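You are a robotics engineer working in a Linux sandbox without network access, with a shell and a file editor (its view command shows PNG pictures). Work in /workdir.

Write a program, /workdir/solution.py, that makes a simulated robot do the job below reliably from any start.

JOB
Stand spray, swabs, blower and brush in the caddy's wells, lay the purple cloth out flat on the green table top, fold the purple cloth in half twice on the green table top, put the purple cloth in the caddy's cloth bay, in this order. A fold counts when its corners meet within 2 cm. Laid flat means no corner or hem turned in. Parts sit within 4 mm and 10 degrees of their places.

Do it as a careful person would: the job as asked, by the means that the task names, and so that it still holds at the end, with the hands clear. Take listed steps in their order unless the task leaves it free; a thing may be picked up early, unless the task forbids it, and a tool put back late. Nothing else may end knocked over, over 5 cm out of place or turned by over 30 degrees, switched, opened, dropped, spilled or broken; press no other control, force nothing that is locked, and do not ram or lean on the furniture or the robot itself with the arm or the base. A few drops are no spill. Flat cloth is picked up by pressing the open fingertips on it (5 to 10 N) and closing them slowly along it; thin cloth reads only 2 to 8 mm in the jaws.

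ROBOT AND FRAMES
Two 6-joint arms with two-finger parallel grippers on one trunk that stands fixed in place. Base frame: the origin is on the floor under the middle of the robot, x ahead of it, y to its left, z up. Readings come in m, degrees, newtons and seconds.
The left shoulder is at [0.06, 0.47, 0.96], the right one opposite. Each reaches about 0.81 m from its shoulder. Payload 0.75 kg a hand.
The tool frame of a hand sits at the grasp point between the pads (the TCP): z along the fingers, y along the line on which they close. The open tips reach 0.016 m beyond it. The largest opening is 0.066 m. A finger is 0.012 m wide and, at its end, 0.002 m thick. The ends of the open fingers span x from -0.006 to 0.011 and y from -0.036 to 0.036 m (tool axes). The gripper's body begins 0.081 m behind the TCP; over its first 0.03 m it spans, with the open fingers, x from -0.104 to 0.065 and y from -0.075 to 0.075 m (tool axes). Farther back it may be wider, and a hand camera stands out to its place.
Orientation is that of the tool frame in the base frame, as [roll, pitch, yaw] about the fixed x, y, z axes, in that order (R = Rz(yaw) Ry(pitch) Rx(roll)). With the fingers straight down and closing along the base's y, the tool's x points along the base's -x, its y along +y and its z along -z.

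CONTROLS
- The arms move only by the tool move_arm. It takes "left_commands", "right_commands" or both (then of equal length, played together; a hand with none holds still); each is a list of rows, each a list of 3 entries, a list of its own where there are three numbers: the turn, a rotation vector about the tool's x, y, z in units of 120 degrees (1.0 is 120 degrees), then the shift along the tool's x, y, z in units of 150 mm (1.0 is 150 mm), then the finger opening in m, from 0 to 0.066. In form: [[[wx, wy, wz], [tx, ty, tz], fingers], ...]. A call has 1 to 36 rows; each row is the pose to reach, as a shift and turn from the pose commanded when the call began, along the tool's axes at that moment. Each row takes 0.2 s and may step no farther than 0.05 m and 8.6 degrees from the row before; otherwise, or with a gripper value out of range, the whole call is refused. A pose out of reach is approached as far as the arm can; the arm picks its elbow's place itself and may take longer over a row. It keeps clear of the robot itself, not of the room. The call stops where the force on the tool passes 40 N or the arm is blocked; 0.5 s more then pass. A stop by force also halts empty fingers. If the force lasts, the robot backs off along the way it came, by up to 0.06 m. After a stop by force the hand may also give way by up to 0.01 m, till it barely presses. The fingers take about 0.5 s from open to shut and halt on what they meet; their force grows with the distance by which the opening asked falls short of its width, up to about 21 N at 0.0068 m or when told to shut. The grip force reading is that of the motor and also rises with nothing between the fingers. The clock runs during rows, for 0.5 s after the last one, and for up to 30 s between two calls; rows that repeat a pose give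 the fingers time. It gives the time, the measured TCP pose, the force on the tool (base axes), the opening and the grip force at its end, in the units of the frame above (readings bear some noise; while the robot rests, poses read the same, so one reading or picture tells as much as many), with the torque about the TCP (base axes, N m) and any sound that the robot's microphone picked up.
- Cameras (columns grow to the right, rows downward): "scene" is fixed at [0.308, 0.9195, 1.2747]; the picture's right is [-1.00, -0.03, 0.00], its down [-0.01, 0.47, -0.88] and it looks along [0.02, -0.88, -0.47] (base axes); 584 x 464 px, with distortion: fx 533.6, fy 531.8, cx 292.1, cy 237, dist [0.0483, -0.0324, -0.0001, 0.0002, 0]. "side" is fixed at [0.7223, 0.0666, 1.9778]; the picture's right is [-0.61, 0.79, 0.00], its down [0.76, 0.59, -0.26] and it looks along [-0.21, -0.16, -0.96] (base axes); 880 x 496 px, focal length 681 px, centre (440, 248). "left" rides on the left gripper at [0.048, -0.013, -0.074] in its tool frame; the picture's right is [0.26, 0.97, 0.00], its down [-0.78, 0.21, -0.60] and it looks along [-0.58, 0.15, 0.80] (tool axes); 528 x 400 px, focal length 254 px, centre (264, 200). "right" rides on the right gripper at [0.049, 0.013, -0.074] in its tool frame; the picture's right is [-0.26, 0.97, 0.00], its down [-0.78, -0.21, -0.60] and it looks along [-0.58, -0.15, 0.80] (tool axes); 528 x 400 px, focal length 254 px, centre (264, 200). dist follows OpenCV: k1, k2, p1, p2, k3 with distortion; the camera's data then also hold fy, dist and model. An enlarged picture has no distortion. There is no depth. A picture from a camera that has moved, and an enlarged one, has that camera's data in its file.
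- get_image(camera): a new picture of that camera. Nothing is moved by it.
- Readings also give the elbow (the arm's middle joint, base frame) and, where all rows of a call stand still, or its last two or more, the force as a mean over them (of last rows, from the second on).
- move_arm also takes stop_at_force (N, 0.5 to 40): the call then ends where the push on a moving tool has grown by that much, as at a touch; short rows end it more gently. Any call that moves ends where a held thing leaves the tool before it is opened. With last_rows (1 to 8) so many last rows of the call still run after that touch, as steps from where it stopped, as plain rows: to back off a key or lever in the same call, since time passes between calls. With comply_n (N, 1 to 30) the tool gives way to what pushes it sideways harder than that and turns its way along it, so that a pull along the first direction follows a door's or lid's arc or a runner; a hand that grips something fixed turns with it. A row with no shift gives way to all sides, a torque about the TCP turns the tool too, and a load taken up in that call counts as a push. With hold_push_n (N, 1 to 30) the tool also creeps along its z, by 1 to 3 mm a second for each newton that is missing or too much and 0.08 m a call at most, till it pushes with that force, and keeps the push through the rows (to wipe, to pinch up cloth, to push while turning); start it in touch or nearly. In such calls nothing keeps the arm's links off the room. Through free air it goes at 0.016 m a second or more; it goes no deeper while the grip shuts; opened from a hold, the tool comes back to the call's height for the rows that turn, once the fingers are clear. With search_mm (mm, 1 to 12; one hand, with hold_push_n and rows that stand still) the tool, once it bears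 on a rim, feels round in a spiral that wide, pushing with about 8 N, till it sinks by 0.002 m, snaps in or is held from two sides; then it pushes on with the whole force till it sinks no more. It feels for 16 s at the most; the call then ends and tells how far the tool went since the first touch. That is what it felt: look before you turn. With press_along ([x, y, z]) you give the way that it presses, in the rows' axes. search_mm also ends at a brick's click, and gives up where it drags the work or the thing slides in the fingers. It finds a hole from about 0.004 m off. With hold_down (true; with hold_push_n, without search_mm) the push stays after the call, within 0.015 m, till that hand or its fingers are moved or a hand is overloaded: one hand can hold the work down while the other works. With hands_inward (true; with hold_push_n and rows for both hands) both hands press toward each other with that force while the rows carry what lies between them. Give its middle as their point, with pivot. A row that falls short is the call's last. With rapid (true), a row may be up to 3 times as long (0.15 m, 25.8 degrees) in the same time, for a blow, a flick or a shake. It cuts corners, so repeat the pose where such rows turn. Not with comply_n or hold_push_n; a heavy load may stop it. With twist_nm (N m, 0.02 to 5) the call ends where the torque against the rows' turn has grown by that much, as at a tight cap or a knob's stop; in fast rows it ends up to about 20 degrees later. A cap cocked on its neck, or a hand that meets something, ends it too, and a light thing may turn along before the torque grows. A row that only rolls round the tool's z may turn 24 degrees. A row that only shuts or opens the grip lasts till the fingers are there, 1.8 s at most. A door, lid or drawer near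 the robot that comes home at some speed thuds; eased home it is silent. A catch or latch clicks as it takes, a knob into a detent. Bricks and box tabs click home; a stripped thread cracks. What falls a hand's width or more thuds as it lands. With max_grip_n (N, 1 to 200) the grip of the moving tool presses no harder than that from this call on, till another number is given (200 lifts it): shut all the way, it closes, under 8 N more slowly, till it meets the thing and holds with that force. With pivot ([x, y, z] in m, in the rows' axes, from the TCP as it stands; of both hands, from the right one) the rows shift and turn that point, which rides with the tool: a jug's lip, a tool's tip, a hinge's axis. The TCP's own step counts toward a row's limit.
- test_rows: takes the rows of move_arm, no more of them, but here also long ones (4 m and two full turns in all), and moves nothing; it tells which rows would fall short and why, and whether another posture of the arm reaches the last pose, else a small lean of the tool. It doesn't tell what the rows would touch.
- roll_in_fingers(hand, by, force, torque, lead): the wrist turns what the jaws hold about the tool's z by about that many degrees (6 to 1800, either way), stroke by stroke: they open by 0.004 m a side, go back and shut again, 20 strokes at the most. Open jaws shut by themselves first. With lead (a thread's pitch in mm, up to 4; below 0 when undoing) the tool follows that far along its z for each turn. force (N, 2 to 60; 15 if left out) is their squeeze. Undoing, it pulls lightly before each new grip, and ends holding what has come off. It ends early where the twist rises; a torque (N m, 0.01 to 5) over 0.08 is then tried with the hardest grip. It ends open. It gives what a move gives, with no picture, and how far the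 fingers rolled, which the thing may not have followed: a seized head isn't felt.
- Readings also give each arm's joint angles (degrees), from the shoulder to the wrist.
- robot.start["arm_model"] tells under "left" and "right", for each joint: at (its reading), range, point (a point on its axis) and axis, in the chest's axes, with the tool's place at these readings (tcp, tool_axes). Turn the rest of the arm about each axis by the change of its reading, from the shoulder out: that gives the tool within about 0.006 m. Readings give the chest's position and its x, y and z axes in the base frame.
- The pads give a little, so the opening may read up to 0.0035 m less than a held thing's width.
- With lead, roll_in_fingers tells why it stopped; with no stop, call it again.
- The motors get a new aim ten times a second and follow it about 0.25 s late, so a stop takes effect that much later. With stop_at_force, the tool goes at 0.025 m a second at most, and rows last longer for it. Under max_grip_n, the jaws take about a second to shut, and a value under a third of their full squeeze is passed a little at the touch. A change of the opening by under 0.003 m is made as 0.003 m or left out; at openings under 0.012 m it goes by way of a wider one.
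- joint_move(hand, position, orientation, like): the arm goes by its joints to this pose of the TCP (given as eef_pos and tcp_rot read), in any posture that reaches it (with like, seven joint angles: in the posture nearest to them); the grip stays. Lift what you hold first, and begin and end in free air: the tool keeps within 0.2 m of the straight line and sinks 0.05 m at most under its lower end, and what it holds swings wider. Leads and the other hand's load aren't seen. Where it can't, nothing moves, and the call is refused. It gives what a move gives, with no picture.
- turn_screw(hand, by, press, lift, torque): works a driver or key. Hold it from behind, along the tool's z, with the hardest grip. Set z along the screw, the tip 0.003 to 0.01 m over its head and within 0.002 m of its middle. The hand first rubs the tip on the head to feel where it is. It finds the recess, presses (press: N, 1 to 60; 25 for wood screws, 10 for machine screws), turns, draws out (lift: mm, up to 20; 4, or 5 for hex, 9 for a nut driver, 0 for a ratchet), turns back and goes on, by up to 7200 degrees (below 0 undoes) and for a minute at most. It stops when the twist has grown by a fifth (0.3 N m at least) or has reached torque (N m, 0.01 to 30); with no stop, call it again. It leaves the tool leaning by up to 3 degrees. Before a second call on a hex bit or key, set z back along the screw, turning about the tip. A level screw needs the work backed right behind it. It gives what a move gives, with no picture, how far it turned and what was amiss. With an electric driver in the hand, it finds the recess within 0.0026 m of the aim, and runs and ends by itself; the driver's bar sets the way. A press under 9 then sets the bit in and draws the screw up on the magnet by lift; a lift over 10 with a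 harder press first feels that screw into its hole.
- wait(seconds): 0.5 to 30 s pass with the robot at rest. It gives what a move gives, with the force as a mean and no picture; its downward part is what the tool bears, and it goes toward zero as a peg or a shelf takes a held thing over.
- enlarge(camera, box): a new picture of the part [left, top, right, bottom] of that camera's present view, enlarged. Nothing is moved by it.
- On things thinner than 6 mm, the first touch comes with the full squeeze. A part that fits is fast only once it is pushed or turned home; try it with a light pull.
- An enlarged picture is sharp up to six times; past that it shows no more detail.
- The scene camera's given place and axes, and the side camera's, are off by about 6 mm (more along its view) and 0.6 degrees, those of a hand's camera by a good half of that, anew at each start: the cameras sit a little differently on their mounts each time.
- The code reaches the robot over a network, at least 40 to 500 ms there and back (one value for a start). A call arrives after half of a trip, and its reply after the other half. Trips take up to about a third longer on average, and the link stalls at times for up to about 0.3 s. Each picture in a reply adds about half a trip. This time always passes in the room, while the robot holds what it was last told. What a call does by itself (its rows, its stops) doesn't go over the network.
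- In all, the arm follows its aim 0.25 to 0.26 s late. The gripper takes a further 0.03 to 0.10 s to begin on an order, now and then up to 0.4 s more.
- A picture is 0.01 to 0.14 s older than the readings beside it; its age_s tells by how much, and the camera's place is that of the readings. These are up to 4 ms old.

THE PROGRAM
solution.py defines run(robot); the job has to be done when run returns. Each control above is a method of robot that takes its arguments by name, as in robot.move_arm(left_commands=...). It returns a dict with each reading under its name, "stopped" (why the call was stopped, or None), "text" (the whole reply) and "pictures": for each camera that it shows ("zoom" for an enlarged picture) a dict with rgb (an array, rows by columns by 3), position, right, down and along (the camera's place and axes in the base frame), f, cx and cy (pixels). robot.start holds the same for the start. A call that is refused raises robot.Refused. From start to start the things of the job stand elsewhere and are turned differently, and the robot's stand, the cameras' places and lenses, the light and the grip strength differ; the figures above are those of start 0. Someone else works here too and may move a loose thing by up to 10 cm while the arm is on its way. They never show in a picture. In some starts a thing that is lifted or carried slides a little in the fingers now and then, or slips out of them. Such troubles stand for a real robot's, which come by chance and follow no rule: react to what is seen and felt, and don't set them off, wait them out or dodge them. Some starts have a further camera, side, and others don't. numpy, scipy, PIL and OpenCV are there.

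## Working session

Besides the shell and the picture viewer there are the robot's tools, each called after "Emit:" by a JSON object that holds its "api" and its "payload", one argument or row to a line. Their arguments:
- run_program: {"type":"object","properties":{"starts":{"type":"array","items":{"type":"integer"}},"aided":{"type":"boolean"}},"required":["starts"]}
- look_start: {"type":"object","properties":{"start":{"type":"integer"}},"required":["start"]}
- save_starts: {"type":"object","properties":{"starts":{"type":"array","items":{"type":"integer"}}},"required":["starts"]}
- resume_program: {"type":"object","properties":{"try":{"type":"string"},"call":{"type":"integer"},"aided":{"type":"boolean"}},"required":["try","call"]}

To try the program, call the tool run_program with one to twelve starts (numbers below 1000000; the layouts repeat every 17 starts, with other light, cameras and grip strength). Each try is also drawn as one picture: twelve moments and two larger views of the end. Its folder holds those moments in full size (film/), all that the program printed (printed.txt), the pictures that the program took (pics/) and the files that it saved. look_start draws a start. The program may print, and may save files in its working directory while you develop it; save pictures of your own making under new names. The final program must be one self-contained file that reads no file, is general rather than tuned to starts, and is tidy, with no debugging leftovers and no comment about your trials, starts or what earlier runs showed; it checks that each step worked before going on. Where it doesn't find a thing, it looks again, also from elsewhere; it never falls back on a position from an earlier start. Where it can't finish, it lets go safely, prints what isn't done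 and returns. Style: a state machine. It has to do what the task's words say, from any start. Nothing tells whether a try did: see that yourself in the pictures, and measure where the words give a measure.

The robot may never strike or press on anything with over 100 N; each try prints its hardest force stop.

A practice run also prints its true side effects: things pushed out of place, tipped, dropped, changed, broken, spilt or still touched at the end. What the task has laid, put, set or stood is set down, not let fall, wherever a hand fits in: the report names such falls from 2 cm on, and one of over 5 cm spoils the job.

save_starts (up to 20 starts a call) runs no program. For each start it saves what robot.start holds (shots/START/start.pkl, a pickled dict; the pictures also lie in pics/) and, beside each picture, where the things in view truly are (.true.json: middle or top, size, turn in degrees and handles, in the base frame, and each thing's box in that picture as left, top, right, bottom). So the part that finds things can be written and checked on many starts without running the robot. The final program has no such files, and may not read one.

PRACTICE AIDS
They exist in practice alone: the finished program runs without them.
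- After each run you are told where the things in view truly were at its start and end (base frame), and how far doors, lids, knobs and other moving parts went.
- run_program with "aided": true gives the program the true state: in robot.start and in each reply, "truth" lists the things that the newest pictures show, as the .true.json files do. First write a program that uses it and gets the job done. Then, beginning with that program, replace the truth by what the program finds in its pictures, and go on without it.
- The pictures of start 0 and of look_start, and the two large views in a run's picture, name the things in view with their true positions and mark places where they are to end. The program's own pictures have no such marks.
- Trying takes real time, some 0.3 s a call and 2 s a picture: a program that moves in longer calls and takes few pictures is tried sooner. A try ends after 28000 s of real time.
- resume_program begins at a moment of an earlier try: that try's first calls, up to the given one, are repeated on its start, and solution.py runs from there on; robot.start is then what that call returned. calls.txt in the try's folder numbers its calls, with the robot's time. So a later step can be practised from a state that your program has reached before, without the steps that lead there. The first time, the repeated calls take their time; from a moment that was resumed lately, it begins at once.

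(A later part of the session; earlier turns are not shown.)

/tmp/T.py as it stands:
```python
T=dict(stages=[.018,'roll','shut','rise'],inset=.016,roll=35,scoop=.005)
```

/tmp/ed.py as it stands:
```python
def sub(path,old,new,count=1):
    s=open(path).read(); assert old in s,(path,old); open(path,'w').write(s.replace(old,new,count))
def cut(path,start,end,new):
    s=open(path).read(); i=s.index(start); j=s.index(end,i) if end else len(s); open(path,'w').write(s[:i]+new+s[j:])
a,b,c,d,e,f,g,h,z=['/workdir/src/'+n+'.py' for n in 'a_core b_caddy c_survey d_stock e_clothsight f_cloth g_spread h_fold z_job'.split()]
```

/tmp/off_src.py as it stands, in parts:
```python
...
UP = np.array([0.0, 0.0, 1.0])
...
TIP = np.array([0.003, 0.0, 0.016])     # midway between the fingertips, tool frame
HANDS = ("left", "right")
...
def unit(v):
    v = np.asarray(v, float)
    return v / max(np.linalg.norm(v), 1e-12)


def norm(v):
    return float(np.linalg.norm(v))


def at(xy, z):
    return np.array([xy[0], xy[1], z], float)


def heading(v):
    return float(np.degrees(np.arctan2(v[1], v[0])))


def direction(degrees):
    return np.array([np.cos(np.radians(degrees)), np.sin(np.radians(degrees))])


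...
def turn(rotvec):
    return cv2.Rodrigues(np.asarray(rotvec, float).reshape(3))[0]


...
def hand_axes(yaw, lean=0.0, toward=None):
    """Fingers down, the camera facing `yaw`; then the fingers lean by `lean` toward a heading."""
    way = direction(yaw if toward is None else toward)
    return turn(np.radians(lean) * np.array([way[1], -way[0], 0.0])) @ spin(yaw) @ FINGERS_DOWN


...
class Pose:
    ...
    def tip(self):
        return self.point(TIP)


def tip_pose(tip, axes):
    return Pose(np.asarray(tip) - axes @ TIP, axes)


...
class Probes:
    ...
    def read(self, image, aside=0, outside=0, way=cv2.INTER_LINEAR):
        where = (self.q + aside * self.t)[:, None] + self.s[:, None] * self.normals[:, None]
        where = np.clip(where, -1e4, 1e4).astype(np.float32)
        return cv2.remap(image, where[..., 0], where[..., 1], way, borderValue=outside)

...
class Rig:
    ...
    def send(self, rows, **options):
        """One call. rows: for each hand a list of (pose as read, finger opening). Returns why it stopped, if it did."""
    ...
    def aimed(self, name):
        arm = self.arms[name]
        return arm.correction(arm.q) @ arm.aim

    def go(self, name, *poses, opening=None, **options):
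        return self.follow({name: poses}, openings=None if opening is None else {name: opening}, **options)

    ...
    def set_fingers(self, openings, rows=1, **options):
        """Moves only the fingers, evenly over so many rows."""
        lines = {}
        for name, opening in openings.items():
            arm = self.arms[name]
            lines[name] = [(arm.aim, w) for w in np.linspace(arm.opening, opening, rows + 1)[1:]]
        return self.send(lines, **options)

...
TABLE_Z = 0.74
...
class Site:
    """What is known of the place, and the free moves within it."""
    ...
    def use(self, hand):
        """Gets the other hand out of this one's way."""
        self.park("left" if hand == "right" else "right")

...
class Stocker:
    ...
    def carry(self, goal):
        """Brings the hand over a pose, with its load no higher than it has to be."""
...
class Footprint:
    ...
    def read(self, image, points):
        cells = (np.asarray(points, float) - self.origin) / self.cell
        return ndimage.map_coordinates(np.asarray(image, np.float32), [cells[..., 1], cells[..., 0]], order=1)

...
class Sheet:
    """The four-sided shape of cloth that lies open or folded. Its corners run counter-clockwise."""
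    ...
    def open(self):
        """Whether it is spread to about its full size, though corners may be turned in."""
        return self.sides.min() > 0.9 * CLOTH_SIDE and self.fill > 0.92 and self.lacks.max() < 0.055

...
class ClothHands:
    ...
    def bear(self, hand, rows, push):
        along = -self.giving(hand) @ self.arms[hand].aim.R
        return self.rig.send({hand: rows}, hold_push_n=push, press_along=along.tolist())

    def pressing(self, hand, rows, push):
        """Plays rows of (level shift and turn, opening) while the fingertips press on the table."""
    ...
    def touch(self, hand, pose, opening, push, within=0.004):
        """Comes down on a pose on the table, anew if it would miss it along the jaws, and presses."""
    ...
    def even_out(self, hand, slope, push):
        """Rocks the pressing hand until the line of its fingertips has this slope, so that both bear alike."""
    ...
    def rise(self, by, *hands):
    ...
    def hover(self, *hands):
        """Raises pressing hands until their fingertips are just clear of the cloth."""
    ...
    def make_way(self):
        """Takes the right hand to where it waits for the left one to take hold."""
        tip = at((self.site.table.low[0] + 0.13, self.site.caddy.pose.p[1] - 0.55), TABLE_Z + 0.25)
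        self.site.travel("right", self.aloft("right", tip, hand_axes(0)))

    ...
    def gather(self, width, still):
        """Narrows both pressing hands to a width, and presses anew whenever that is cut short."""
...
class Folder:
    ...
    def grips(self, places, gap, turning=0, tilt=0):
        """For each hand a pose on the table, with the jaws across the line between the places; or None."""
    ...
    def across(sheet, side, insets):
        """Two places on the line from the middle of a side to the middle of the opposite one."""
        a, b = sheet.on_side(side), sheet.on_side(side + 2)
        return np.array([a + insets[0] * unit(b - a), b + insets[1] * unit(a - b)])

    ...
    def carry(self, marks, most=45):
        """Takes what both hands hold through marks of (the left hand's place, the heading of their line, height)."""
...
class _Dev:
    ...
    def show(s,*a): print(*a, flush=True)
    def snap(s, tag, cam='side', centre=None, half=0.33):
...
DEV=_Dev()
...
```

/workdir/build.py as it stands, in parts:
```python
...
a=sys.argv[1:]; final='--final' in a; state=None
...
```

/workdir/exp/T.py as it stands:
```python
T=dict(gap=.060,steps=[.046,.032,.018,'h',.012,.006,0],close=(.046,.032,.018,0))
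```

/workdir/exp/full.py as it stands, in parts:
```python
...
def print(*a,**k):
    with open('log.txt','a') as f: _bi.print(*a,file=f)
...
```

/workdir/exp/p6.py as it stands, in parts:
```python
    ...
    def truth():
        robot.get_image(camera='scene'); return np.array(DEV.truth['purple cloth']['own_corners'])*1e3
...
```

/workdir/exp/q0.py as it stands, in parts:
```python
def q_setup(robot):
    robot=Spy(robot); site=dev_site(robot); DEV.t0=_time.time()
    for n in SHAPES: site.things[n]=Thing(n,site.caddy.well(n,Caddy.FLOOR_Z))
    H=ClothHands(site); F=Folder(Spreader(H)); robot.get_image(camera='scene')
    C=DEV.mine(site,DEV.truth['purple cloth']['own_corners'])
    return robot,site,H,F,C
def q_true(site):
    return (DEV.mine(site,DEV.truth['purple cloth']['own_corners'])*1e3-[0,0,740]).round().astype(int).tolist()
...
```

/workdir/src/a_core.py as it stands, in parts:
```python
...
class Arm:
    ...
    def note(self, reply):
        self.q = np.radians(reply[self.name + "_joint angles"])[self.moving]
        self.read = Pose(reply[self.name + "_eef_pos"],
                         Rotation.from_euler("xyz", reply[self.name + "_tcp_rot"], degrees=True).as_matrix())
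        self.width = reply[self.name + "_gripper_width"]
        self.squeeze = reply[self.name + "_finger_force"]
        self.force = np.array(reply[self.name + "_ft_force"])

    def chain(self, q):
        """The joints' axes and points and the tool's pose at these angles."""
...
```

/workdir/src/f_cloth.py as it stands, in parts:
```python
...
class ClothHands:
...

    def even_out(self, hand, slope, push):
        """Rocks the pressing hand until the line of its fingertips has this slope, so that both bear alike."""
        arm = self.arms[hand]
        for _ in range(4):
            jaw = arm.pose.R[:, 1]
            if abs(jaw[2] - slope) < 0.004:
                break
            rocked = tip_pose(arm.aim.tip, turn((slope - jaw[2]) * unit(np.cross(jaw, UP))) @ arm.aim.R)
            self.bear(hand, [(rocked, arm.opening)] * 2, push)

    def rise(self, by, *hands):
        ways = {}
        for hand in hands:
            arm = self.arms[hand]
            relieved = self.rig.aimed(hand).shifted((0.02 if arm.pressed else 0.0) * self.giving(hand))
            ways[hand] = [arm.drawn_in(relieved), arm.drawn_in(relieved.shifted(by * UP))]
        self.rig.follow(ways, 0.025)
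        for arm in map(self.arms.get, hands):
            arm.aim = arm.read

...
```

```bash
cd /workdir; grep -l "max_grip_n" exp/*.py src/*.py; grep -n "max_grip_n" exp/*.py src/*.py | cut -c1-200 | head; cat exp/T.py exp/q3.py; grep "scan d\|smoothed\|pinch" runs/084_start23/log.txt | cut -c1-150 | sed -n 1,18p
```

```text
T=dict(gap=.060,steps=[.046,.032,.018,'h',.012,.006,0],close=(.046,.032,.018,0))
def run(robot):
    robot,site,H,F,C=q_setup(robot); print(T,q_true(site)); S=F.spreader
    sh=Sheet.__new__(Sheet); sh.corners=DEV.mine(site,np.array([[.623,-.148,0],[.617,.003,0],[.302,-.008,0],[.305,-.165,0]]))[:,:2]+(T.get('dx',0),0)
    gap=T['gap']; poses=F.grips(F.across(sh,1,T.get('insets',(.02,.024))),gap)
    def tell(tag):
        robot.get_image(camera='scene'); D=np.array(q_true(site))-(C*1e3-[0,0,740]).round().astype(int)
        print(tag,'w',[a.width for a in H.arms.values()],'F',[a.squeeze for a in H.arms.values()],'z',[float(round(a.pose.tip[2]*1e3-740,1)) for a in H.arms.values()],'near T/B',D[0],D[3],'far',D[1],D[2],'top',DEV.truth['purple cloth']['top_z'])
    print([(lean_and_yaw(p.R)[1],np.degrees(norm(lean_and_yaw(p.R)[0]))) for p in poses]); H.make_way()
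    for hand,pose in zip(HANDS,poses):
        H.touch(hand,pose,gap,H.PUSH,.002); H.even_out(hand,pose.R[2,1],H.PUSH)
    tell('down')
    for w in T['steps']:
        if w=='h': H.hover(*HANDS)
        elif w>.014: H.gather(w)
        else: site.rig.set_fingers(dict.fromkeys(HANDS,w),rows=1)
        tell(w)
        if w in T.get('close',()): q_close(site,'right','w%s'%w,.06)
    H.rise(.02,*HANDS); tell('up2')
    edge,brink,y=S.edge,S.brink,S.lane
    way=[(brink,.17),(brink,.07),(edge+.02,.05),(edge+.07,.045),(edge+.13,.03),(edge+.16,.014)]
    H.holds=lambda hand: True
    F.carry([(np.array([x,y]),-90,h) for x,h in way])
    DEV.snap('end'); C=np.array(q_true(site)); print(C.tolist(),sorted(int(round(norm(a-b))) for a,b in itertools.combinations(C,2)))
    print('real %.1f'%((_time.time()-DEV.t0)/60))
   scan d000 area 0.20  open 0.21 [[435, -243, 1], [422, -340, 1], [451, -510, 1], [502, -339, 1]]
   scan d001 area 0.23  open 0.24 [[352, -50, 1], [340, -153, 1], [366, -320, 1], [419, -155, 1]]
   pinch left [ 0.345 -0.085] yaw 0 lean 30 0.0017
   pinch right [ 0.434 -0.203] yaw 35 lean 0 0.0019
  snap 4 unpinched [[0.463, -0.1, 0.741], [0.217, -0.172, 0.694], [0.276, -0.308, 0.741], [0.424, -0.333, 0.74]] 0.64 0.76 {}
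   scan d005 area 0.73  open 0.71 [[591, -82, 1], [292, -147, 1], [372, -297, 1], [539, -323, 1]]
   pinch left [ 0.324 -0.156] yaw 88 lean 30 0.0022
   pinch right [ 0.559 -0.088] yaw 83 lean 20 0.0024
  snap 8 unpinched [[0.441, -0.367, 0.75], [0.486, -0.063, 0.741], [0.221, -0.029, 0.693], [0.201, -0.309, 0.676]] 0.79 0.75 {}
   scan d009 area 0.99  open 0.96 [[582, -361, 10], [615, -56, 1], [308, -25, 1], [309, -301, 20]]
   smoothed 2 0.074
   scan d010 area 0.98  open 0.96 [[582, -361, 10], [615, -56, 1], [308, -25, 1], [287, -316, 24]]
   smoothed 2 0.045
   scan d011 area 0.98  open 0.95 [[582, -361, 10], [615, -56, 1], [308, -25, 1], [285, -316, 21]]
   scan d012 area 0.98  open 0.95 [[573, -373, 9], [600, -72, 1], [298, -40, 1], [274, -337, 21]]
   scan d016 area 0.50  open 0.49 [[591, -186, 1], [278, -213, 1], [276, -215, 1], [574, -185, 28]]
   scan d020 area 0.26  open 0.26 [[441, -198, 1], [434, -188, 1], [422, -196, 1], [435, -190, 31]]
   scan d024 area 0.26  open 0.26 [[537, -3, 5], [534, 11, 5], [531, 8, 5], [524, 9, 40]]
```

```bash
cd /workdir && cat exp/q0.py; ls states; cat build.py
```

```text
def q_setup(robot):
    robot=Spy(robot); site=dev_site(robot); DEV.t0=_time.time()
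    for n in SHAPES: site.things[n]=Thing(n,site.caddy.well(n,Caddy.FLOOR_Z))
    H=ClothHands(site); F=Folder(Spreader(H)); robot.get_image(camera='scene')
    C=DEV.mine(site,DEV.truth['purple cloth']['own_corners'])
    return robot,site,H,F,C
def q_true(site):
    return (DEV.mine(site,DEV.truth['purple cloth']['own_corners'])*1e3-[0,0,740]).round().astype(int).tolist()
def q_close(site,hand,tag,r=.045):
    a=site.arms[hand]; t=a.pose.tip
    v=site.look(hand,t+np.array([[r,r,0],[-r,-r,0],[r,-r,0],[-r,r,0]])*.75)
    DEV.save(tag,np.clip(v.rgb*1.4,0,255)); print('  ',tag,'w %.4f'%a.width,(t*1e3-[0,0,740]).round(1),'slope %.3f'%a.pose.R[2,1],a.force,q_true(site))
0.pkl
051_11.pkl
12.pkl
2.pkl
3.pkl
4.pkl
8.pkl
"""build.py [--final] [--state (embeds states/*.pkl)] [exp.py]: joins src/ into solution.py"""
import sys,glob,re,base64,zlib,pickle
a=sys.argv[1:]; final='--final' in a; state=None
if '--state' in a: state=base64.b64encode(zlib.compress(pickle.dumps([pickle.load(open(f,'rb')) for f in glob.glob('/workdir/states/*.pkl')]))).decode()
exp=[x for x in a if x.endswith('.py')]
parts=[open(f).read().rstrip()+'\n' for f in sorted(glob.glob('/workdir/src/[a-z]_*.py'))]
s='\n\n'.join(parts)
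if final: s=''.join(l for l in s.splitlines(True) if not l.rstrip().endswith('# DEV'))
else:
    s+='\n\nSTATE=%r\n'%state+open('/workdir/src/dev.py').read()
    for e in exp: s+='\n\n'+open(e).read()
open('/workdir/solution.py','w').write(s); compile(s,'solution.py','exec'); print('built',len(s.splitlines()),'lines')
```

```bash
cd /workdir && cat > exp/q4.py <<'E'
def run(robot):
    robot,site,H,F,C=q_setup(robot); print(T,q_true(site)); S=F.spreader
    sh=Sheet.__new__(Sheet); sh.corners=DEV.mine(site,np.array([[.623,-.148,0],[.617,.003,0],[.302,-.008,0],[.305,-.165,0]]))[:,:2]+(T.get('dx',0),0)
    gap=T['gap']; poses=F.grips(F.across(sh,1,T.get('insets',(.02,.024))),gap)
    def tell(tag):
        robot.get_image(camera='scene'); D=np.array(q_true(site))-(C*1e3-[0,0,740]).round().astype(int)
        print(tag,'w',[a.width for a in H.arms.values()],'F',[a.squeeze for a in H.arms.values()],'z',[float(round(a.pose.tip[2]*1e3-740,1)) for a in H.arms.values()],'near T/B',D[0],D[3],'far',D[1],D[2],'top',DEV.truth['purple cloth']['top_z'])
    H.make_way()
    for hand,pose in zip(HANDS,poses):
        H.touch(hand,pose,gap,T.get('push',H.PUSH),.002); H.even_out(hand,pose.R[2,1],T.get('push',H.PUSH))
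    for w in T['steps']:
        if w=='h': H.hover(*HANDS); continue
        elif isinstance(w,str): site.rig.set_fingers(dict.fromkeys(HANDS,0.0),rows=1,max_grip_n=float(w[1:]))
        elif w>.014: H.gather(w,(0,0))
        else: site.rig.set_fingers(dict.fromkeys(HANDS,w),rows=1)
        if w!=T['steps'][0]: tell(w)
    H.rise(.02,*HANDS); tell('up2')
    goal=np.array([max(S.edge,Site.STAND_X+.04)+.068,S.lane]); H.holds=lambda hand: True
    F.carry([(goal+(left,0),-90,h) for left,h in F.DESCENT])
    DEV.snap('end'); C=np.array(q_true(site)); print(C.tolist(),sorted(int(round(norm(a-b))) for a,b in itertools.combinations(C,2)))
    print('real %.1f'%((_time.time()-DEV.t0)/60))
E
echo "T=dict(gap=.052,steps=[.036,.022,.016,'h','g3'])" > exp/T.py; python build.py --state exp/q0.py exp/T.py exp/q4.py
```

```text
built 2923 lines
```

Emit:
{"api": "resume_program", "payload": {
  "try": "051_start11",
  "call": 246,
  "aided": true
}}

```text
start 11: the program ran to its end; ended at 486 s after 34 calls; force stops 0; side effects: none; picture: runs/085_start11/film.png
truly, at the start (base frame, m): blue spray bottle middle [0.338, 0.325, 0.79], turned -48.0 degrees; white swab pot middle [0.332, 0.181, 0.777], turned 66.0 degrees; red dust blower middle [0.379, -0.07, 0.794], turned -85.0 degrees; dusting brush middle [0.318, 0.401, 0.793], turned 159.0 degrees; purple cloth middle [0.555, -0.207, 0.755], its own corners [[0.555, -0.087, 0.741], [0.498, -0.162, 0.741], [0.531, -0.348, 0.745], [0.63, -0.185, 0.741]], 26% lying open; green table top top [0.536, -0.108, 0.74], turned 90.0 degrees; caddy's cloth bay top [0.5, 0.126, 0.744], turned -90.0 degrees; yellow cleaning caddy middle [0.5, 0.19, 0.753], turned -90.0 degrees
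truly, at the end (base frame, m): blue spray bottle middle [0.578, 0.324, 0.794], turned -112.0 degrees; white swab pot middle [0.528, 0.324, 0.781], turned 91.0 degrees; red dust blower middle [0.471, 0.324, 0.798], turned -46.0 degrees; dusting brush middle [0.422, 0.324, 0.797], turned 151.0 degrees; purple cloth middle [0.429, -0.059, 0.748], its own corners [[0.482, -0.159, 0.741], [0.497, -0.149, 0.743], [0.525, -0.039, 0.741], [0.443, -0.036, 0.742]], 30% lying open; green table top top [0.536, -0.108, 0.74], turned 90.0 degrees; caddy's cloth bay top [0.501, 0.125, 0.744], turned -90.0 degrees; yellow cleaning caddy middle [0.501, 0.19, 0.753], turned -90.0 degrees
{'gap': 0.052, 'steps': [0.036, 0.022, 0.016, 'h', 'g3']} [[304, -166, 2], [611, -150, 2], [624, -147, 1], [306, -163, 1]]
0.022 w [0.0224, 0.0223] F [0.0, 1.0] z [6.1, 4.2] near T/B [12  4 -1] [ 2 12  0] far [-15   0   0] [-18  -4   0] top 0.764
0.016 w [0.0159, 0.0155] F [0.1, 0.0] z [6.1, 4.2] near T/B [16  3 -1] [ 5 11  0] far [-19  -3   0] [-22  -7   0] top 0.766
g3 w [0.0096, 0.0106] F [13.5, 2.7] z [10.0, 7.5] near T/B [18  4 -1] [ 4 13  0] far [-18  -1   0] [-21  -6   0] top 0.765
up2 w [0.0096, 0.0106] F [12.6, 3.0] z [11.9, 12.0] near T/B [16  4 -1] [ 2 13  0] far [-19   0   0] [-21  -5   0] top 0.768
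  snap 0 up [[0.435, -0.166, 0.774], [0.47, -0.152, 0.765], [0.503, -0.074, 0.741], [0.393, -0.054, 0.741]] 0.12 0.919 {}
   widths [0.0095, 0.0106]
  snap 1 down [[0.482, -0.159, 0.741], [0.497, -0.149, 0.743], [0.525, -0.039, 0.741], [0.443, -0.036, 0.742]] 0.28 0.778 {}
  snap 2 end [[0.482, -0.159, 0.741], [0.497, -0.149, 0.743], [0.525, -0.039, 0.741], [0.443, -0.036, 0.742]] 0.3 0.775 {}
[[480, -156, 1], [495, -146, 3], [523, -36, 1], [441, -33, 2]] [18, 82, 114, 125, 127, 129]
real 2.9
```

```bash
cd /workdir && cat > exp/q5.py <<'E'
def run(robot):
    robot,site,H,F,C=q_setup(robot); arm=site.arms['right']; site.use('right')
    def true(): robot.get_image(camera='scene'); return np.array(q_true(site))
    for gap,push,slope,dx,dy in TR:
        C=true(); mid=(C.mean(0)[:2])/1e3; along=unit((C[1]+C[2]-C[0]-C[3])[:2]); place=mid+dx*along+(.024+dy)*direction(heading(along)+90)
        R=hand_axes(heading(along)-90,10); pose=tip_pose(at(place,TABLE_Z),R)
        H.touch('right',pose,gap,push,.004); s0=arm.pose.R[2,1]
        if slope is not None: H.even_out('right',slope,push)
        s1=arm.pose.R[2,1]; f=arm.force[2]; tq=site.rig.reply['right_ft_torque']
        st=site.rig.send({'right':[(arm.aim,w) for w in np.linspace(gap,.024,6)[1:]]}); D=true()-C
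        print((gap,push,slope,dx),'slope %.4f %.4f %.4f'%(s0,s1,arm.pose.R[2,1]),'y',arm.pose.R[:2,1].round(1),'F',f,arm.force[2],'tq',tq,'w',arm.width,'near T/B',D[0][:2],D[3][:2],'far',D[1][:2],D[2][:2],'back',end=' ')
        H.pressing('right',[((0,0),w) for w in (.035,.045,.055,gap+.003)],push); H.rise(.03,'right'); D=true()-C
        print(D[:,0],'real %.1f'%((_time.time()-DEV.t0)/60))
E
echo "TR=[(.06,8,.015,0,0),(.06,8,-.015,0,0),(.06,8,0,.005,0),(.06,18,None,.005,0),(.06,18,None,-.005,0),(.052,18,None,0,0),(.052,8,0,0,0),(.044,18,None,0,0)]" > exp/T.py; python build.py --state exp/q0.py exp/T.py exp/q5.py
```

```text
built 2915 lines
```

Emit:
{"api": "resume_program", "payload": {
  "try": "051_start11",
  "call": 246,
  "aided": true
}}

```text
start 11: the program ran to its end; ended at 551 s after 87 calls; force stops 0; side effects: none; picture: runs/086_start11/film.png
truly, at the start (base frame, m): blue spray bottle middle [0.338, 0.325, 0.79], turned -48.0 degrees; white swab pot middle [0.332, 0.181, 0.777], turned 66.0 degrees; red dust blower middle [0.379, -0.07, 0.794], turned -85.0 degrees; dusting brush middle [0.318, 0.401, 0.793], turned 159.0 degrees; purple cloth middle [0.555, -0.207, 0.755], its own corners [[0.555, -0.087, 0.741], [0.498, -0.162, 0.741], [0.531, -0.348, 0.745], [0.63, -0.185, 0.741]], 26% lying open; green table top top [0.536, -0.108, 0.74], turned 90.0 degrees; caddy's cloth bay top [0.5, 0.126, 0.744], turned -90.0 degrees; yellow cleaning caddy middle [0.5, 0.19, 0.753], turned -90.0 degrees
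truly, at the end (base frame, m): blue spray bottle middle [0.578, 0.324, 0.794], turned -112.0 degrees; white swab pot middle [0.528, 0.324, 0.781], turned 91.0 degrees; red dust blower middle [0.471, 0.324, 0.798], turned -46.0 degrees; dusting brush middle [0.422, 0.324, 0.797], turned 151.0 degrees; purple cloth middle [0.464, -0.096, 0.742], its own corners [[0.324, -0.187, 0.742], [0.6, -0.167, 0.741], [0.625, -0.157, 0.741], [0.323, -0.183, 0.741]], 49% lying open; green table top top [0.536, -0.108, 0.74], turned 90.0 degrees; caddy's cloth bay top [0.501, 0.125, 0.744], turned -90.0 degrees; yellow cleaning caddy middle [0.501, 0.19, 0.753], turned -90.0 degrees
(0.06, 8, 0.015, 0) slope 0.0143 0.0143 0.0141 y [1. 0.] F 12.1 8.9 tq [-0.01, 0.61, -0.1] w 0.0243 near T/B [ 24 -11] [ 24 -11] far [-21 -13] [-14 -11] back [  4 -11  -5   4] real 0.7
(0.06, 8, -0.015, 0) slope 0.0059 -0.0146 -0.0197 y [1. 0.] F 10.4 12.5 tq [0.22, -0.48, 0.05] w 0.0244 near T/B [ 9 -6] [ 9 -6] far [-16 -11] [-20 -14] back [ 8 -1 -4  8] real 1.5
(0.06, 8, 0, 0.005) slope 0.0065 0.0031 0.0048 y [1.  0.1] F 8.8 10.3 tq [0.17, -0.27, 0.02] w 0.024 near T/B [ 25 -13] [ 25 -12] far [-12  -7] [-14 -10] back [4 6 3 3] real 2.1
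(0.06, 18, None, 0.005) slope 0.0227 0.0227 0.0210 y [1.  0.1] F 20.1 21.3 tq [-0.02, 0.9, -0.04] w 0.0243 near T/B [17 -6] [18 -6] far [-8 -4] [-3 -2] back [ 1 -3  1  2] real 2.9
(0.06, 18, None, -0.005) slope 0.0174 0.0174 0.0259 y [1.  0.1] F 20.4 21.1 tq [-0.03, 0.86, 0.0] w 0.0244 near T/B [22 -7] [22 -6] far [-8 -4] [-5 -3] back [-1 -1  2  0] real 3.6
(0.052, 18, None, 0) slope 0.0224 0.0224 0.0290 y [1.  0.1] F 20.9 19.1 tq [-0.04, 0.81, 0.0] w 0.0242 near T/B [17 -7] [15 -7] far [-2 -1] [-2 -2] back [ 0 -1 -1 -1] real 4.1
(0.052, 8, 0, 0) slope 0.0053 0.0002 0.0019 y [1.  0.1] F 8.9 10.2 tq [0.23, -0.28, 0.03] w 0.0219 near T/B [ 17 -10] [ 15 -10] far [-13 -10] [-12 -10] back [ 0  2  2 -1] real 5.0
(0.044, 18, None, 0) slope 0.0229 0.0229 0.0246 y [1.  0.1] F 22.3 22.1 tq [-0.06, 0.75, 0.0] w 0.0235 near T/B [10 -3] [ 8 -3] far [-6 -2] [0 0] back [ 2 -4  1  0] real 6.1
```

```bash
cd /workdir && cat > exp/q6.py <<'E'
def run(robot):
    robot,site,H,F,C=q_setup(robot)
    sh=Sheet.__new__(Sheet); sh.corners=DEV.mine(site,np.array([[.623,-.148,0],[.617,.003,0],[.302,-.008,0],[.305,-.165,0]]))[:,:2]
    poses=F.grips(F.across(sh,1,(.02,.024)),.06); H.make_way()
    for hand,pose,push in TR(poses):
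        arm=site.arms[hand]; ax=unit(np.cross(pose.R[:,1],UP))
        H.touch(hand,tip_pose(pose.tip,turn(.03*ax)@pose.R),.06,push,.01); print(hand,push)
        for by in [0]+[-.01]*9+[.01]*8:
            if by: H.bear(hand,[(tip_pose(arm.aim.tip,turn(by*ax)@arm.aim.R),.06)],push)
            tq=np.array(site.rig.reply[hand+'_ft_torque']); tq=tq+np.cross(arm.pose.p-arm.pose.tip,arm.force)
            print('  cmd %.3f slope %.4f z %.1f x %.1f tq %.2f'%(site.rig.aimed(hand).R[2,1],arm.pose.R[2,1],arm.pose.tip[2]*1e3-740,arm.pose.tip[0]*1e3,tq@ax),arm.force)
        H.rise(.05,hand); print('real %.1f'%((_time.time()-DEV.t0)/60))
E
echo "TR=lambda p:[('left',p[0],8),('right',p[1],8),('right',p[1],14)]" > exp/T.py; python build.py --state exp/q0.py exp/T.py exp/q6.py
```

```text
built 2914 lines
```

Emit:
{"api": "resume_program", "payload": {
  "try": "051_start11",
  "call": 246,
  "aided": true
}}

```text
start 11: the program ran to its end; ended at 506 s after 67 calls; force stops 0; side effects: none; picture: runs/087_start11/film.png
truly, at the start (base frame, m): blue spray bottle middle [0.338, 0.325, 0.79], turned -48.0 degrees; white swab pot middle [0.332, 0.181, 0.777], turned 66.0 degrees; red dust blower middle [0.379, -0.07, 0.794], turned -85.0 degrees; dusting brush middle [0.318, 0.401, 0.793], turned 159.0 degrees; purple cloth middle [0.555, -0.207, 0.755], its own corners [[0.555, -0.087, 0.741], [0.498, -0.162, 0.741], [0.531, -0.348, 0.745], [0.63, -0.185, 0.741]], 26% lying open; green table top top [0.536, -0.108, 0.74], turned 90.0 degrees; caddy's cloth bay top [0.5, 0.126, 0.744], turned -90.0 degrees; yellow cleaning caddy middle [0.5, 0.19, 0.753], turned -90.0 degrees
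truly, at the end (base frame, m): blue spray bottle middle [0.578, 0.324, 0.794], turned -112.0 degrees; white swab pot middle [0.528, 0.324, 0.781], turned 91.0 degrees; red dust blower middle [0.471, 0.324, 0.798], turned -46.0 degrees; dusting brush middle [0.422, 0.324, 0.797], turned 151.0 degrees; purple cloth middle [0.463, -0.085, 0.742], its own corners [[0.309, -0.168, 0.742], [0.612, -0.151, 0.742], [0.626, -0.149, 0.741], [0.311, -0.166, 0.741]], 50% lying open; green table top top [0.536, -0.108, 0.74], turned 90.0 degrees; caddy's cloth bay top [0.501, 0.125, 0.744], turned -90.0 degrees; yellow cleaning caddy middle [0.501, 0.19, 0.753], turned -90.0 degrees
tq -0.54 [ 5.7 -4.9 11.5]
  cmd 0.019 slope 0.0194 z 6.5 x 461.3 tq -0.62 [ 4.8 -4.2 10.8]
real 1.3
right 8
  cmd 0.030 slope 0.0349 z 4.9 x 461.1 tq -0.58 [ 2.5  1.5 13.9]
  cmd 0.020 slope 0.0281 z 4.9 x 460.6 tq 0.05 [-4.9 -3.9  9.1]
  cmd 0.010 slope 0.0212 z 4.6 x 460.6 tq 0.04 [-5.7 -5.3  9.7]
  cmd -0.000 slope 0.0109 z 4.5 x 460.6 tq 0.04 [-5.1 -3.9 10. ]
  cmd -0.010 slope 0.0023 z 4.3 x 460.6 tq 0.34 [-6.3 -5.6 10.3]
  cmd -0.020 slope -0.0095 z 4.3 x 460.9 tq 0.59 [-7.  -5.7 10.9]
  cmd -0.030 slope -0.0112 z 4.4 x 460.7 tq 0.59 [-5.6 -4.4  9.8]
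  cmd -0.040 slope -0.0198 z 4.6 x 461.1 tq 0.57 [-6.1 -4.  11.3]
  cmd -0.050 slope -0.0301 z 5.1 x 460.9 tq 0.64 [-6.4 -6.3 10.9]
  cmd -0.060 slope -0.0404 z 5.4 x 460.8 tq 0.64 [-7.3 -5.5 11.1]
  cmd -0.050 slope -0.0404 z 5.4 x 460.9 tq 0.64 [-6.7 -5.3 12.5]
  cmd -0.040 slope -0.0284 z 5.2 x 462.9 tq 0.16 [ 4.1  2.5 12.7]
  cmd -0.030 slope -0.0232 z 5.0 x 462.7 tq 0.10 [ 4.1  2.  11.4]
  cmd -0.020 slope -0.0079 z 4.5 x 462.4 tq 0.10 [ 4.   2.9 10.7]
  cmd -0.010 slope -0.0011 z 4.3 x 462.3 tq 0.08 [ 4.9  4.2 11.4]
  cmd -0.000 slope 0.0108 z 4.3 x 462.5 tq -0.68 [ 5.3  3.2 11.8]
  cmd 0.010 slope 0.0193 z 4.6 x 462.6 tq -0.73 [ 5.3  2.2 11.9]
  cmd 0.020 slope 0.0278 z 4.9 x 462.7 tq -0.73 [ 4.8  2.9 12.3]
real 2.4
right 14
  cmd 0.000 slope 0.0419 z 5.4 x 461.7 tq -0.84 [ 2.9  0.5 17.6]
  cmd -0.010 slope 0.0350 z 5.3 x 461.4 tq -0.27 [-5.4 -3.9 16.6]
  cmd -0.020 slope 0.0245 z 4.8 x 461.4 tq -0.29 [-5.6 -4.8 17.1]
  cmd -0.030 slope 0.0159 z 4.6 x 461.3 tq -0.18 [-5.7 -4.  14.8]
  cmd -0.040 slope 0.0074 z 4.3 x 461.4 tq -0.13 [-4.5 -4.3 15.2]
  cmd -0.050 slope 0.0006 z 4.1 x 461.6 tq 0.42 [-6.9 -4.9 16.7]
  cmd -0.060 slope -0.0094 z 4.3 x 461.8 tq 0.73 [-7.  -6.1 15.9]
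  cmd -0.070 slope -0.0181 z 4.7 x 461.9 tq 0.78 [-7.1 -5.6 15.7]
  cmd -0.080 slope -0.0266 z 4.9 x 462.0 tq 0.81 [-7.6 -5.5 17.7]
  cmd -0.089 slope -0.0334 z 5.2 x 462.2 tq 0.85 [-8.  -6.2 18. ]
  cmd -0.079 slope -0.0334 z 5.2 x 462.2 tq 0.84 [-8.  -6.3 17.7]
  cmd -0.070 slope -0.0198 z 4.7 x 463.6 tq 0.24 [ 1.1  0.8 15.3]
  cmd -0.060 slope -0.0129 z 4.4 x 463.8 tq 0.25 [ 2.2  1.2 17.4]
  cmd -0.050 slope -0.0061 z 4.2 x 463.8 tq 0.19 [ 2.   1.7 16.6]
  cmd -0.040 slope 0.0059 z 4.2 x 463.8 tq -0.38 [ 3.3  1.5 16. ]
  cmd -0.030 slope 0.0142 z 4.4 x 464.0 tq -0.81 [ 4.8  3.6 14.7]
  cmd -0.020 slope 0.0210 z 4.6 x 464.0 tq -0.85 [ 5.6  3.7 16.7]
  cmd -0.010 slope 0.0346 z 4.9 x 464.1 tq -0.93 [ 3.5  1.6 17.4]
real 3.3
```

```bash
cd /workdir && head -20 runs/087_start11/printed.txt
```

```text
left 8
  cmd 0.029 slope 0.0325 z 6.9 x 460.2 tq -0.59 [ 5.6 -3.6 10.9]
  cmd 0.019 slope 0.0266 z 6.9 x 459.8 tq 0.03 [-3.5  2.8  9.7]
  cmd 0.009 slope 0.0192 z 7.0 x 459.2 tq 0.09 [-5.2  3.9  9.7]
  cmd -0.001 slope 0.0148 z 6.8 x 459.3 tq 0.07 [-6.3  4.6 10.7]
  cmd -0.011 slope -0.0014 z 6.4 x 459.4 tq 0.15 [-6.   5.2 10.2]
  cmd -0.021 slope -0.0015 z 6.3 x 459.4 tq 0.30 [-7.1  5.3 11.4]
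  cmd -0.031 slope -0.0047 z 6.4 x 459.4 tq 0.50 [-6.7  6.3 11.7]
  cmd -0.041 slope -0.0138 z 6.3 x 459.6 tq 0.59 [-7.9  7.6 11.9]
  cmd -0.051 slope -0.0229 z 6.6 x 459.6 tq 0.53 [-7.5  6.7 11. ]
  cmd -0.061 slope -0.0287 z 6.6 x 459.8 tq 0.64 [-7.9  7.1 12.3]
  cmd -0.051 slope -0.0316 z 6.8 x 460.2 tq 0.27 [-0.1  0.1 10.5]
  cmd -0.041 slope -0.0213 z 6.5 x 461.1 tq 0.18 [ 5.1 -3.4 11. ]
  cmd -0.031 slope -0.0095 z 6.1 x 461.2 tq 0.20 [ 4.9 -3.7 11.5]
  cmd -0.021 slope -0.0019 z 6.0 x 461.0 tq -0.04 [ 5.4 -5.4 10.7]
  cmd -0.011 slope 0.0027 z 6.2 x 461.2 tq -0.46 [ 5.5 -3.7 11.4]
  cmd -0.001 slope 0.0029 z 6.1 x 461.3 tq -0.56 [ 4.9 -3.1 11.2]
  cmd 0.009 slope 0.0089 z 6.1 x 461.4 tq -0.54 [ 5.7 -4.9 11.5]
  cmd 0.019 slope 0.0194 z 6.5 x 461.3 tq -0.62 [ 4.8 -4.2 10.8]
real 1.3
```

```bash
cd /workdir && python - <<'E'
exec(open('/tmp/ed.py').read())
sub(a,'''        self.force = np.array(reply[self.name + "_ft_force"])
''','''        self.force = np.array(reply[self.name + "_ft_force"])
        self.torque = reply[self.name + "_ft_torque"] - np.cross(self.read.R @ TIP, self.force)    # about the fingertips
''')
cut(f,'    def even_out(self','    def rise(self','''    def even_out(self, *hands):
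        """Rocks tilted, pressing hands toward level until the torque tells that their higher fingertips bear too."""
        arms = {hand: self.arms[hand] for hand in hands}
        sides = {hand: np.sign(arm.pose.R[2, 1]) for hand, arm in arms.items()}
        axes = {hand: sides[hand] * unit(np.cross(UP, arm.pose.R[:, 1])) for hand, arm in arms.items()}
        torques = {hand: [] for hand in hands}
        for by in [0.012] + [0.005] * 20:
            self.rig.send({hand: [(tip_pose(arm.aim.tip, turn(by * axes[hand]) @ arm.aim.R), arm.opening)]
                           for hand, arm in arms.items()})
            for hand, arm in list(arms.items()):
                torques[hand].append(-arm.torque @ axes[hand])
                if torques[hand][-1] > np.median(torques[hand]) + 3.3 * arm.opening or sides[hand] * arm.pose.R[2, 1] < -0.015:
                    DEV.show("      level", hand, "%.4f" % arm.pose.R[2, 1], np.round(torques[hand], 2))  # DEV
                    del arms[hand]
            if not arms:
                break

''')
E
cat > exp/q5.py <<'E'
def run(robot):
    robot,site,H,F,C=q_setup(robot); arm=site.arms['right']; site.use('right')
    def true(): robot.get_image(camera='scene'); return np.array(q_true(site))
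    for gap,cells,dx in TR:
        C=true(); mid=(C[[0,1]].mean(0)[:2])/1e3; along=unit((C[1]+C[2]-C[0]-C[3])[:2]); place=mid+(dx+cells*.01405)*along+.024*direction(heading(along)+90)
        R=hand_axes(heading(along)-90,10); R=turn(.028*unit(np.cross(R[:,1],UP)))@R; pose=tip_pose(at(place,TABLE_Z),R)
        H.touch('right',pose,gap,8,.0015); H.even_out('right'); miss=(arm.pose.tip-pose.tip)[:2]@along*1e3
        def tell(tag):
            D=true()-C; print(tag,'w',arm.width,'F',arm.squeeze,'near',D[[0,3],0],'far',D[[1,2],0],end=' | ')
        print((gap,cells,dx),'miss %.1f'%miss,end=' ')
        st=site.rig.send({'right':[(arm.aim,w) for w in np.linspace(gap,.017,round((gap-.017)/.005)+1)[1:]]}); tell('g')
        H.hover('right'); site.rig.set_fingers({'right':.007},rows=3); tell('7')
        site.rig.set_fingers({'right':.003},rows=1); site.rig.set_fingers({'right':0.},rows=1); tell('0')
        H.rise(.03,'right'); tell('up')
        site.rig.go('right',tip_pose(at(arm.pose.tip,TABLE_Z+.008),arm.pose.R),step=.02); H.pressing('right',[((0,0),0.)]*5,8)
        H.pressing('right',[((0,0),w) for w in (.015,.03,.045,gap+.003)],8); H.rise(.03,'right'); D=true()-C
        print(D[:,0],'real %.1f'%((_time.time()-DEV.t0)/60))
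E
echo "TR=[(.043,0,0),(.066,-4,0),(.066,4,0),(.043,-7,.003),(.043,7,-.003),(.066,0,.003)]" > exp/T.py; python build.py --state exp/q0.py exp/T.py exp/q5.py
```

```text
built 2927 lines
```

Emit:
{"api": "resume_program", "payload": {
  "try": "051_start11",
  "call": 246,
  "aided": true
}}

```text
start 11: the program ran to its end; ended at 660 s after 164 calls; force stops 0; side effects: none; picture: runs/088_start11/film.png
truly, at the start (base frame, m): blue spray bottle middle [0.338, 0.325, 0.79], turned -48.0 degrees; white swab pot middle [0.332, 0.181, 0.777], turned 66.0 degrees; red dust blower middle [0.379, -0.07, 0.794], turned -85.0 degrees; dusting brush middle [0.318, 0.401, 0.793], turned 159.0 degrees; purple cloth middle [0.555, -0.207, 0.755], its own corners [[0.555, -0.087, 0.741], [0.498, -0.162, 0.741], [0.531, -0.348, 0.745], [0.63, -0.185, 0.741]], 26% lying open; green table top top [0.536, -0.108, 0.74], turned 90.0 degrees; caddy's cloth bay top [0.5, 0.126, 0.744], turned -90.0 degrees; yellow cleaning caddy middle [0.5, 0.19, 0.753], turned -90.0 degrees
truly, at the end (base frame, m): blue spray bottle middle [0.578, 0.324, 0.794], turned -112.0 degrees; white swab pot middle [0.528, 0.324, 0.781], turned 91.0 degrees; red dust blower middle [0.471, 0.324, 0.798], turned -46.0 degrees; dusting brush middle [0.422, 0.324, 0.797], turned 151.0 degrees; purple cloth middle [0.459, -0.127, 0.744], its own corners [[0.358, -0.221, 0.745], [0.579, -0.208, 0.742], [0.579, -0.211, 0.741], [0.35, -0.217, 0.743]], 44% lying open; green table top top [0.536, -0.108, 0.74], turned 90.0 degrees; caddy's cloth bay top [0.501, 0.125, 0.744], turned -90.0 degrees; yellow cleaning caddy middle [0.501, 0.19, 0.753], turned -90.0 degrees
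      level right -0.0010 [0.02 0.05 0.09 0.05 0.12 0.11 0.34]
(0.043, 0, 0) miss -0.5 g w 0.0168 F 0.0 near [18 18] far [-16 -17] | 7 w 0.0072 F 2.4 near [18 18] far [-18 -17] | 0 w 0.0027 F 33.0 near [21 21] far [-25 -24] | up w 0.0027 F 33.4 near [19 19] far [-32 -31] | [ 24 -32 -31  24] real 1.9
      level right 0.0073 [-0.1  -0.06 -0.07 -0.06  0.01  0.17]
(0.066, -4, 0) miss -0.2 g w 0.0161 F 2.6 near [30 15] far [2 1] | 7 w 0.0062 F 0.2 near [35 18] far [2 1] | 0 w 0.0022 F 32.8 near [36 19] far [2 1] | up w 0.0022 F 33.0 near [41 23] far [5 4] | [18  4  4  5] real 4.1
      level right -0.0038 [0.05 0.03 0.09 0.08 0.09 0.14 0.2  0.51]
(0.066, 4, 0) miss 1.4 g w 0.0158 F 2.5 near [-2 -1] far [-27 -34] | 7 w 0.0067 F 0.3 near [-2 -1] far [-26 -37] | 0 w 0.0027 F 33.1 near [-2 -1] far [-29 -44] | up w 0.0027 F 33.0 near [-2 -1] far [-37 -53] | [ -2  -6 -23  -1] real 6.4
      level right -0.0047 [-0.01  0.02 -0.03  0.04 -0.01  0.12  0.11  0.36]
(0.043, -7, 0.003) miss 0.8 g w 0.0167 F 0.1 near [-3 -8] far [3 3] | 7 w 0.0072 F 0.1 near [15  1] far [3 3] | 0 w 0.0024 F 33.1 near [12  5] far [3 3] | up w 0.0024 F 32.8 near [10 14] far [4 4] | [ -7   3   3 -10] real 8.8
      level right -0.0021 [0.16 0.16 0.2  0.2  0.22 0.24 0.24 0.54]
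(0.043, 7, -0.003) miss 0.3 g w 0.0173 F 0.0 near [0 0] far [0 3] | 7 w 0.0072 F 0.2 near [0 0] far [-3 -5] | 0 w 0.002 F 33.3 near [0 0] far [ -7 -11] | up w 0.002 F 33.0 near [-1  0] far [-15 -18] | [-1 -3 -4  0] real 10.5
      level right 0.0016 [-0.23 -0.01 -0.04 -0.07 -0.05 -0.06  0.08  0.34]
(0.066, 0, 0.003) miss 0.7 g w 0.017 F 0.2 near [23 24] far [-3  1] | 7 w 0.0066 F 0.1 near [22 24] far [-3  1] | 0 w 0.0037 F 4.7 near [24 27] far [-2  2] | up w 0.0037 F 4.6 near [23 26] far [-4  0] | [20  0  4 24] real 12.9
```

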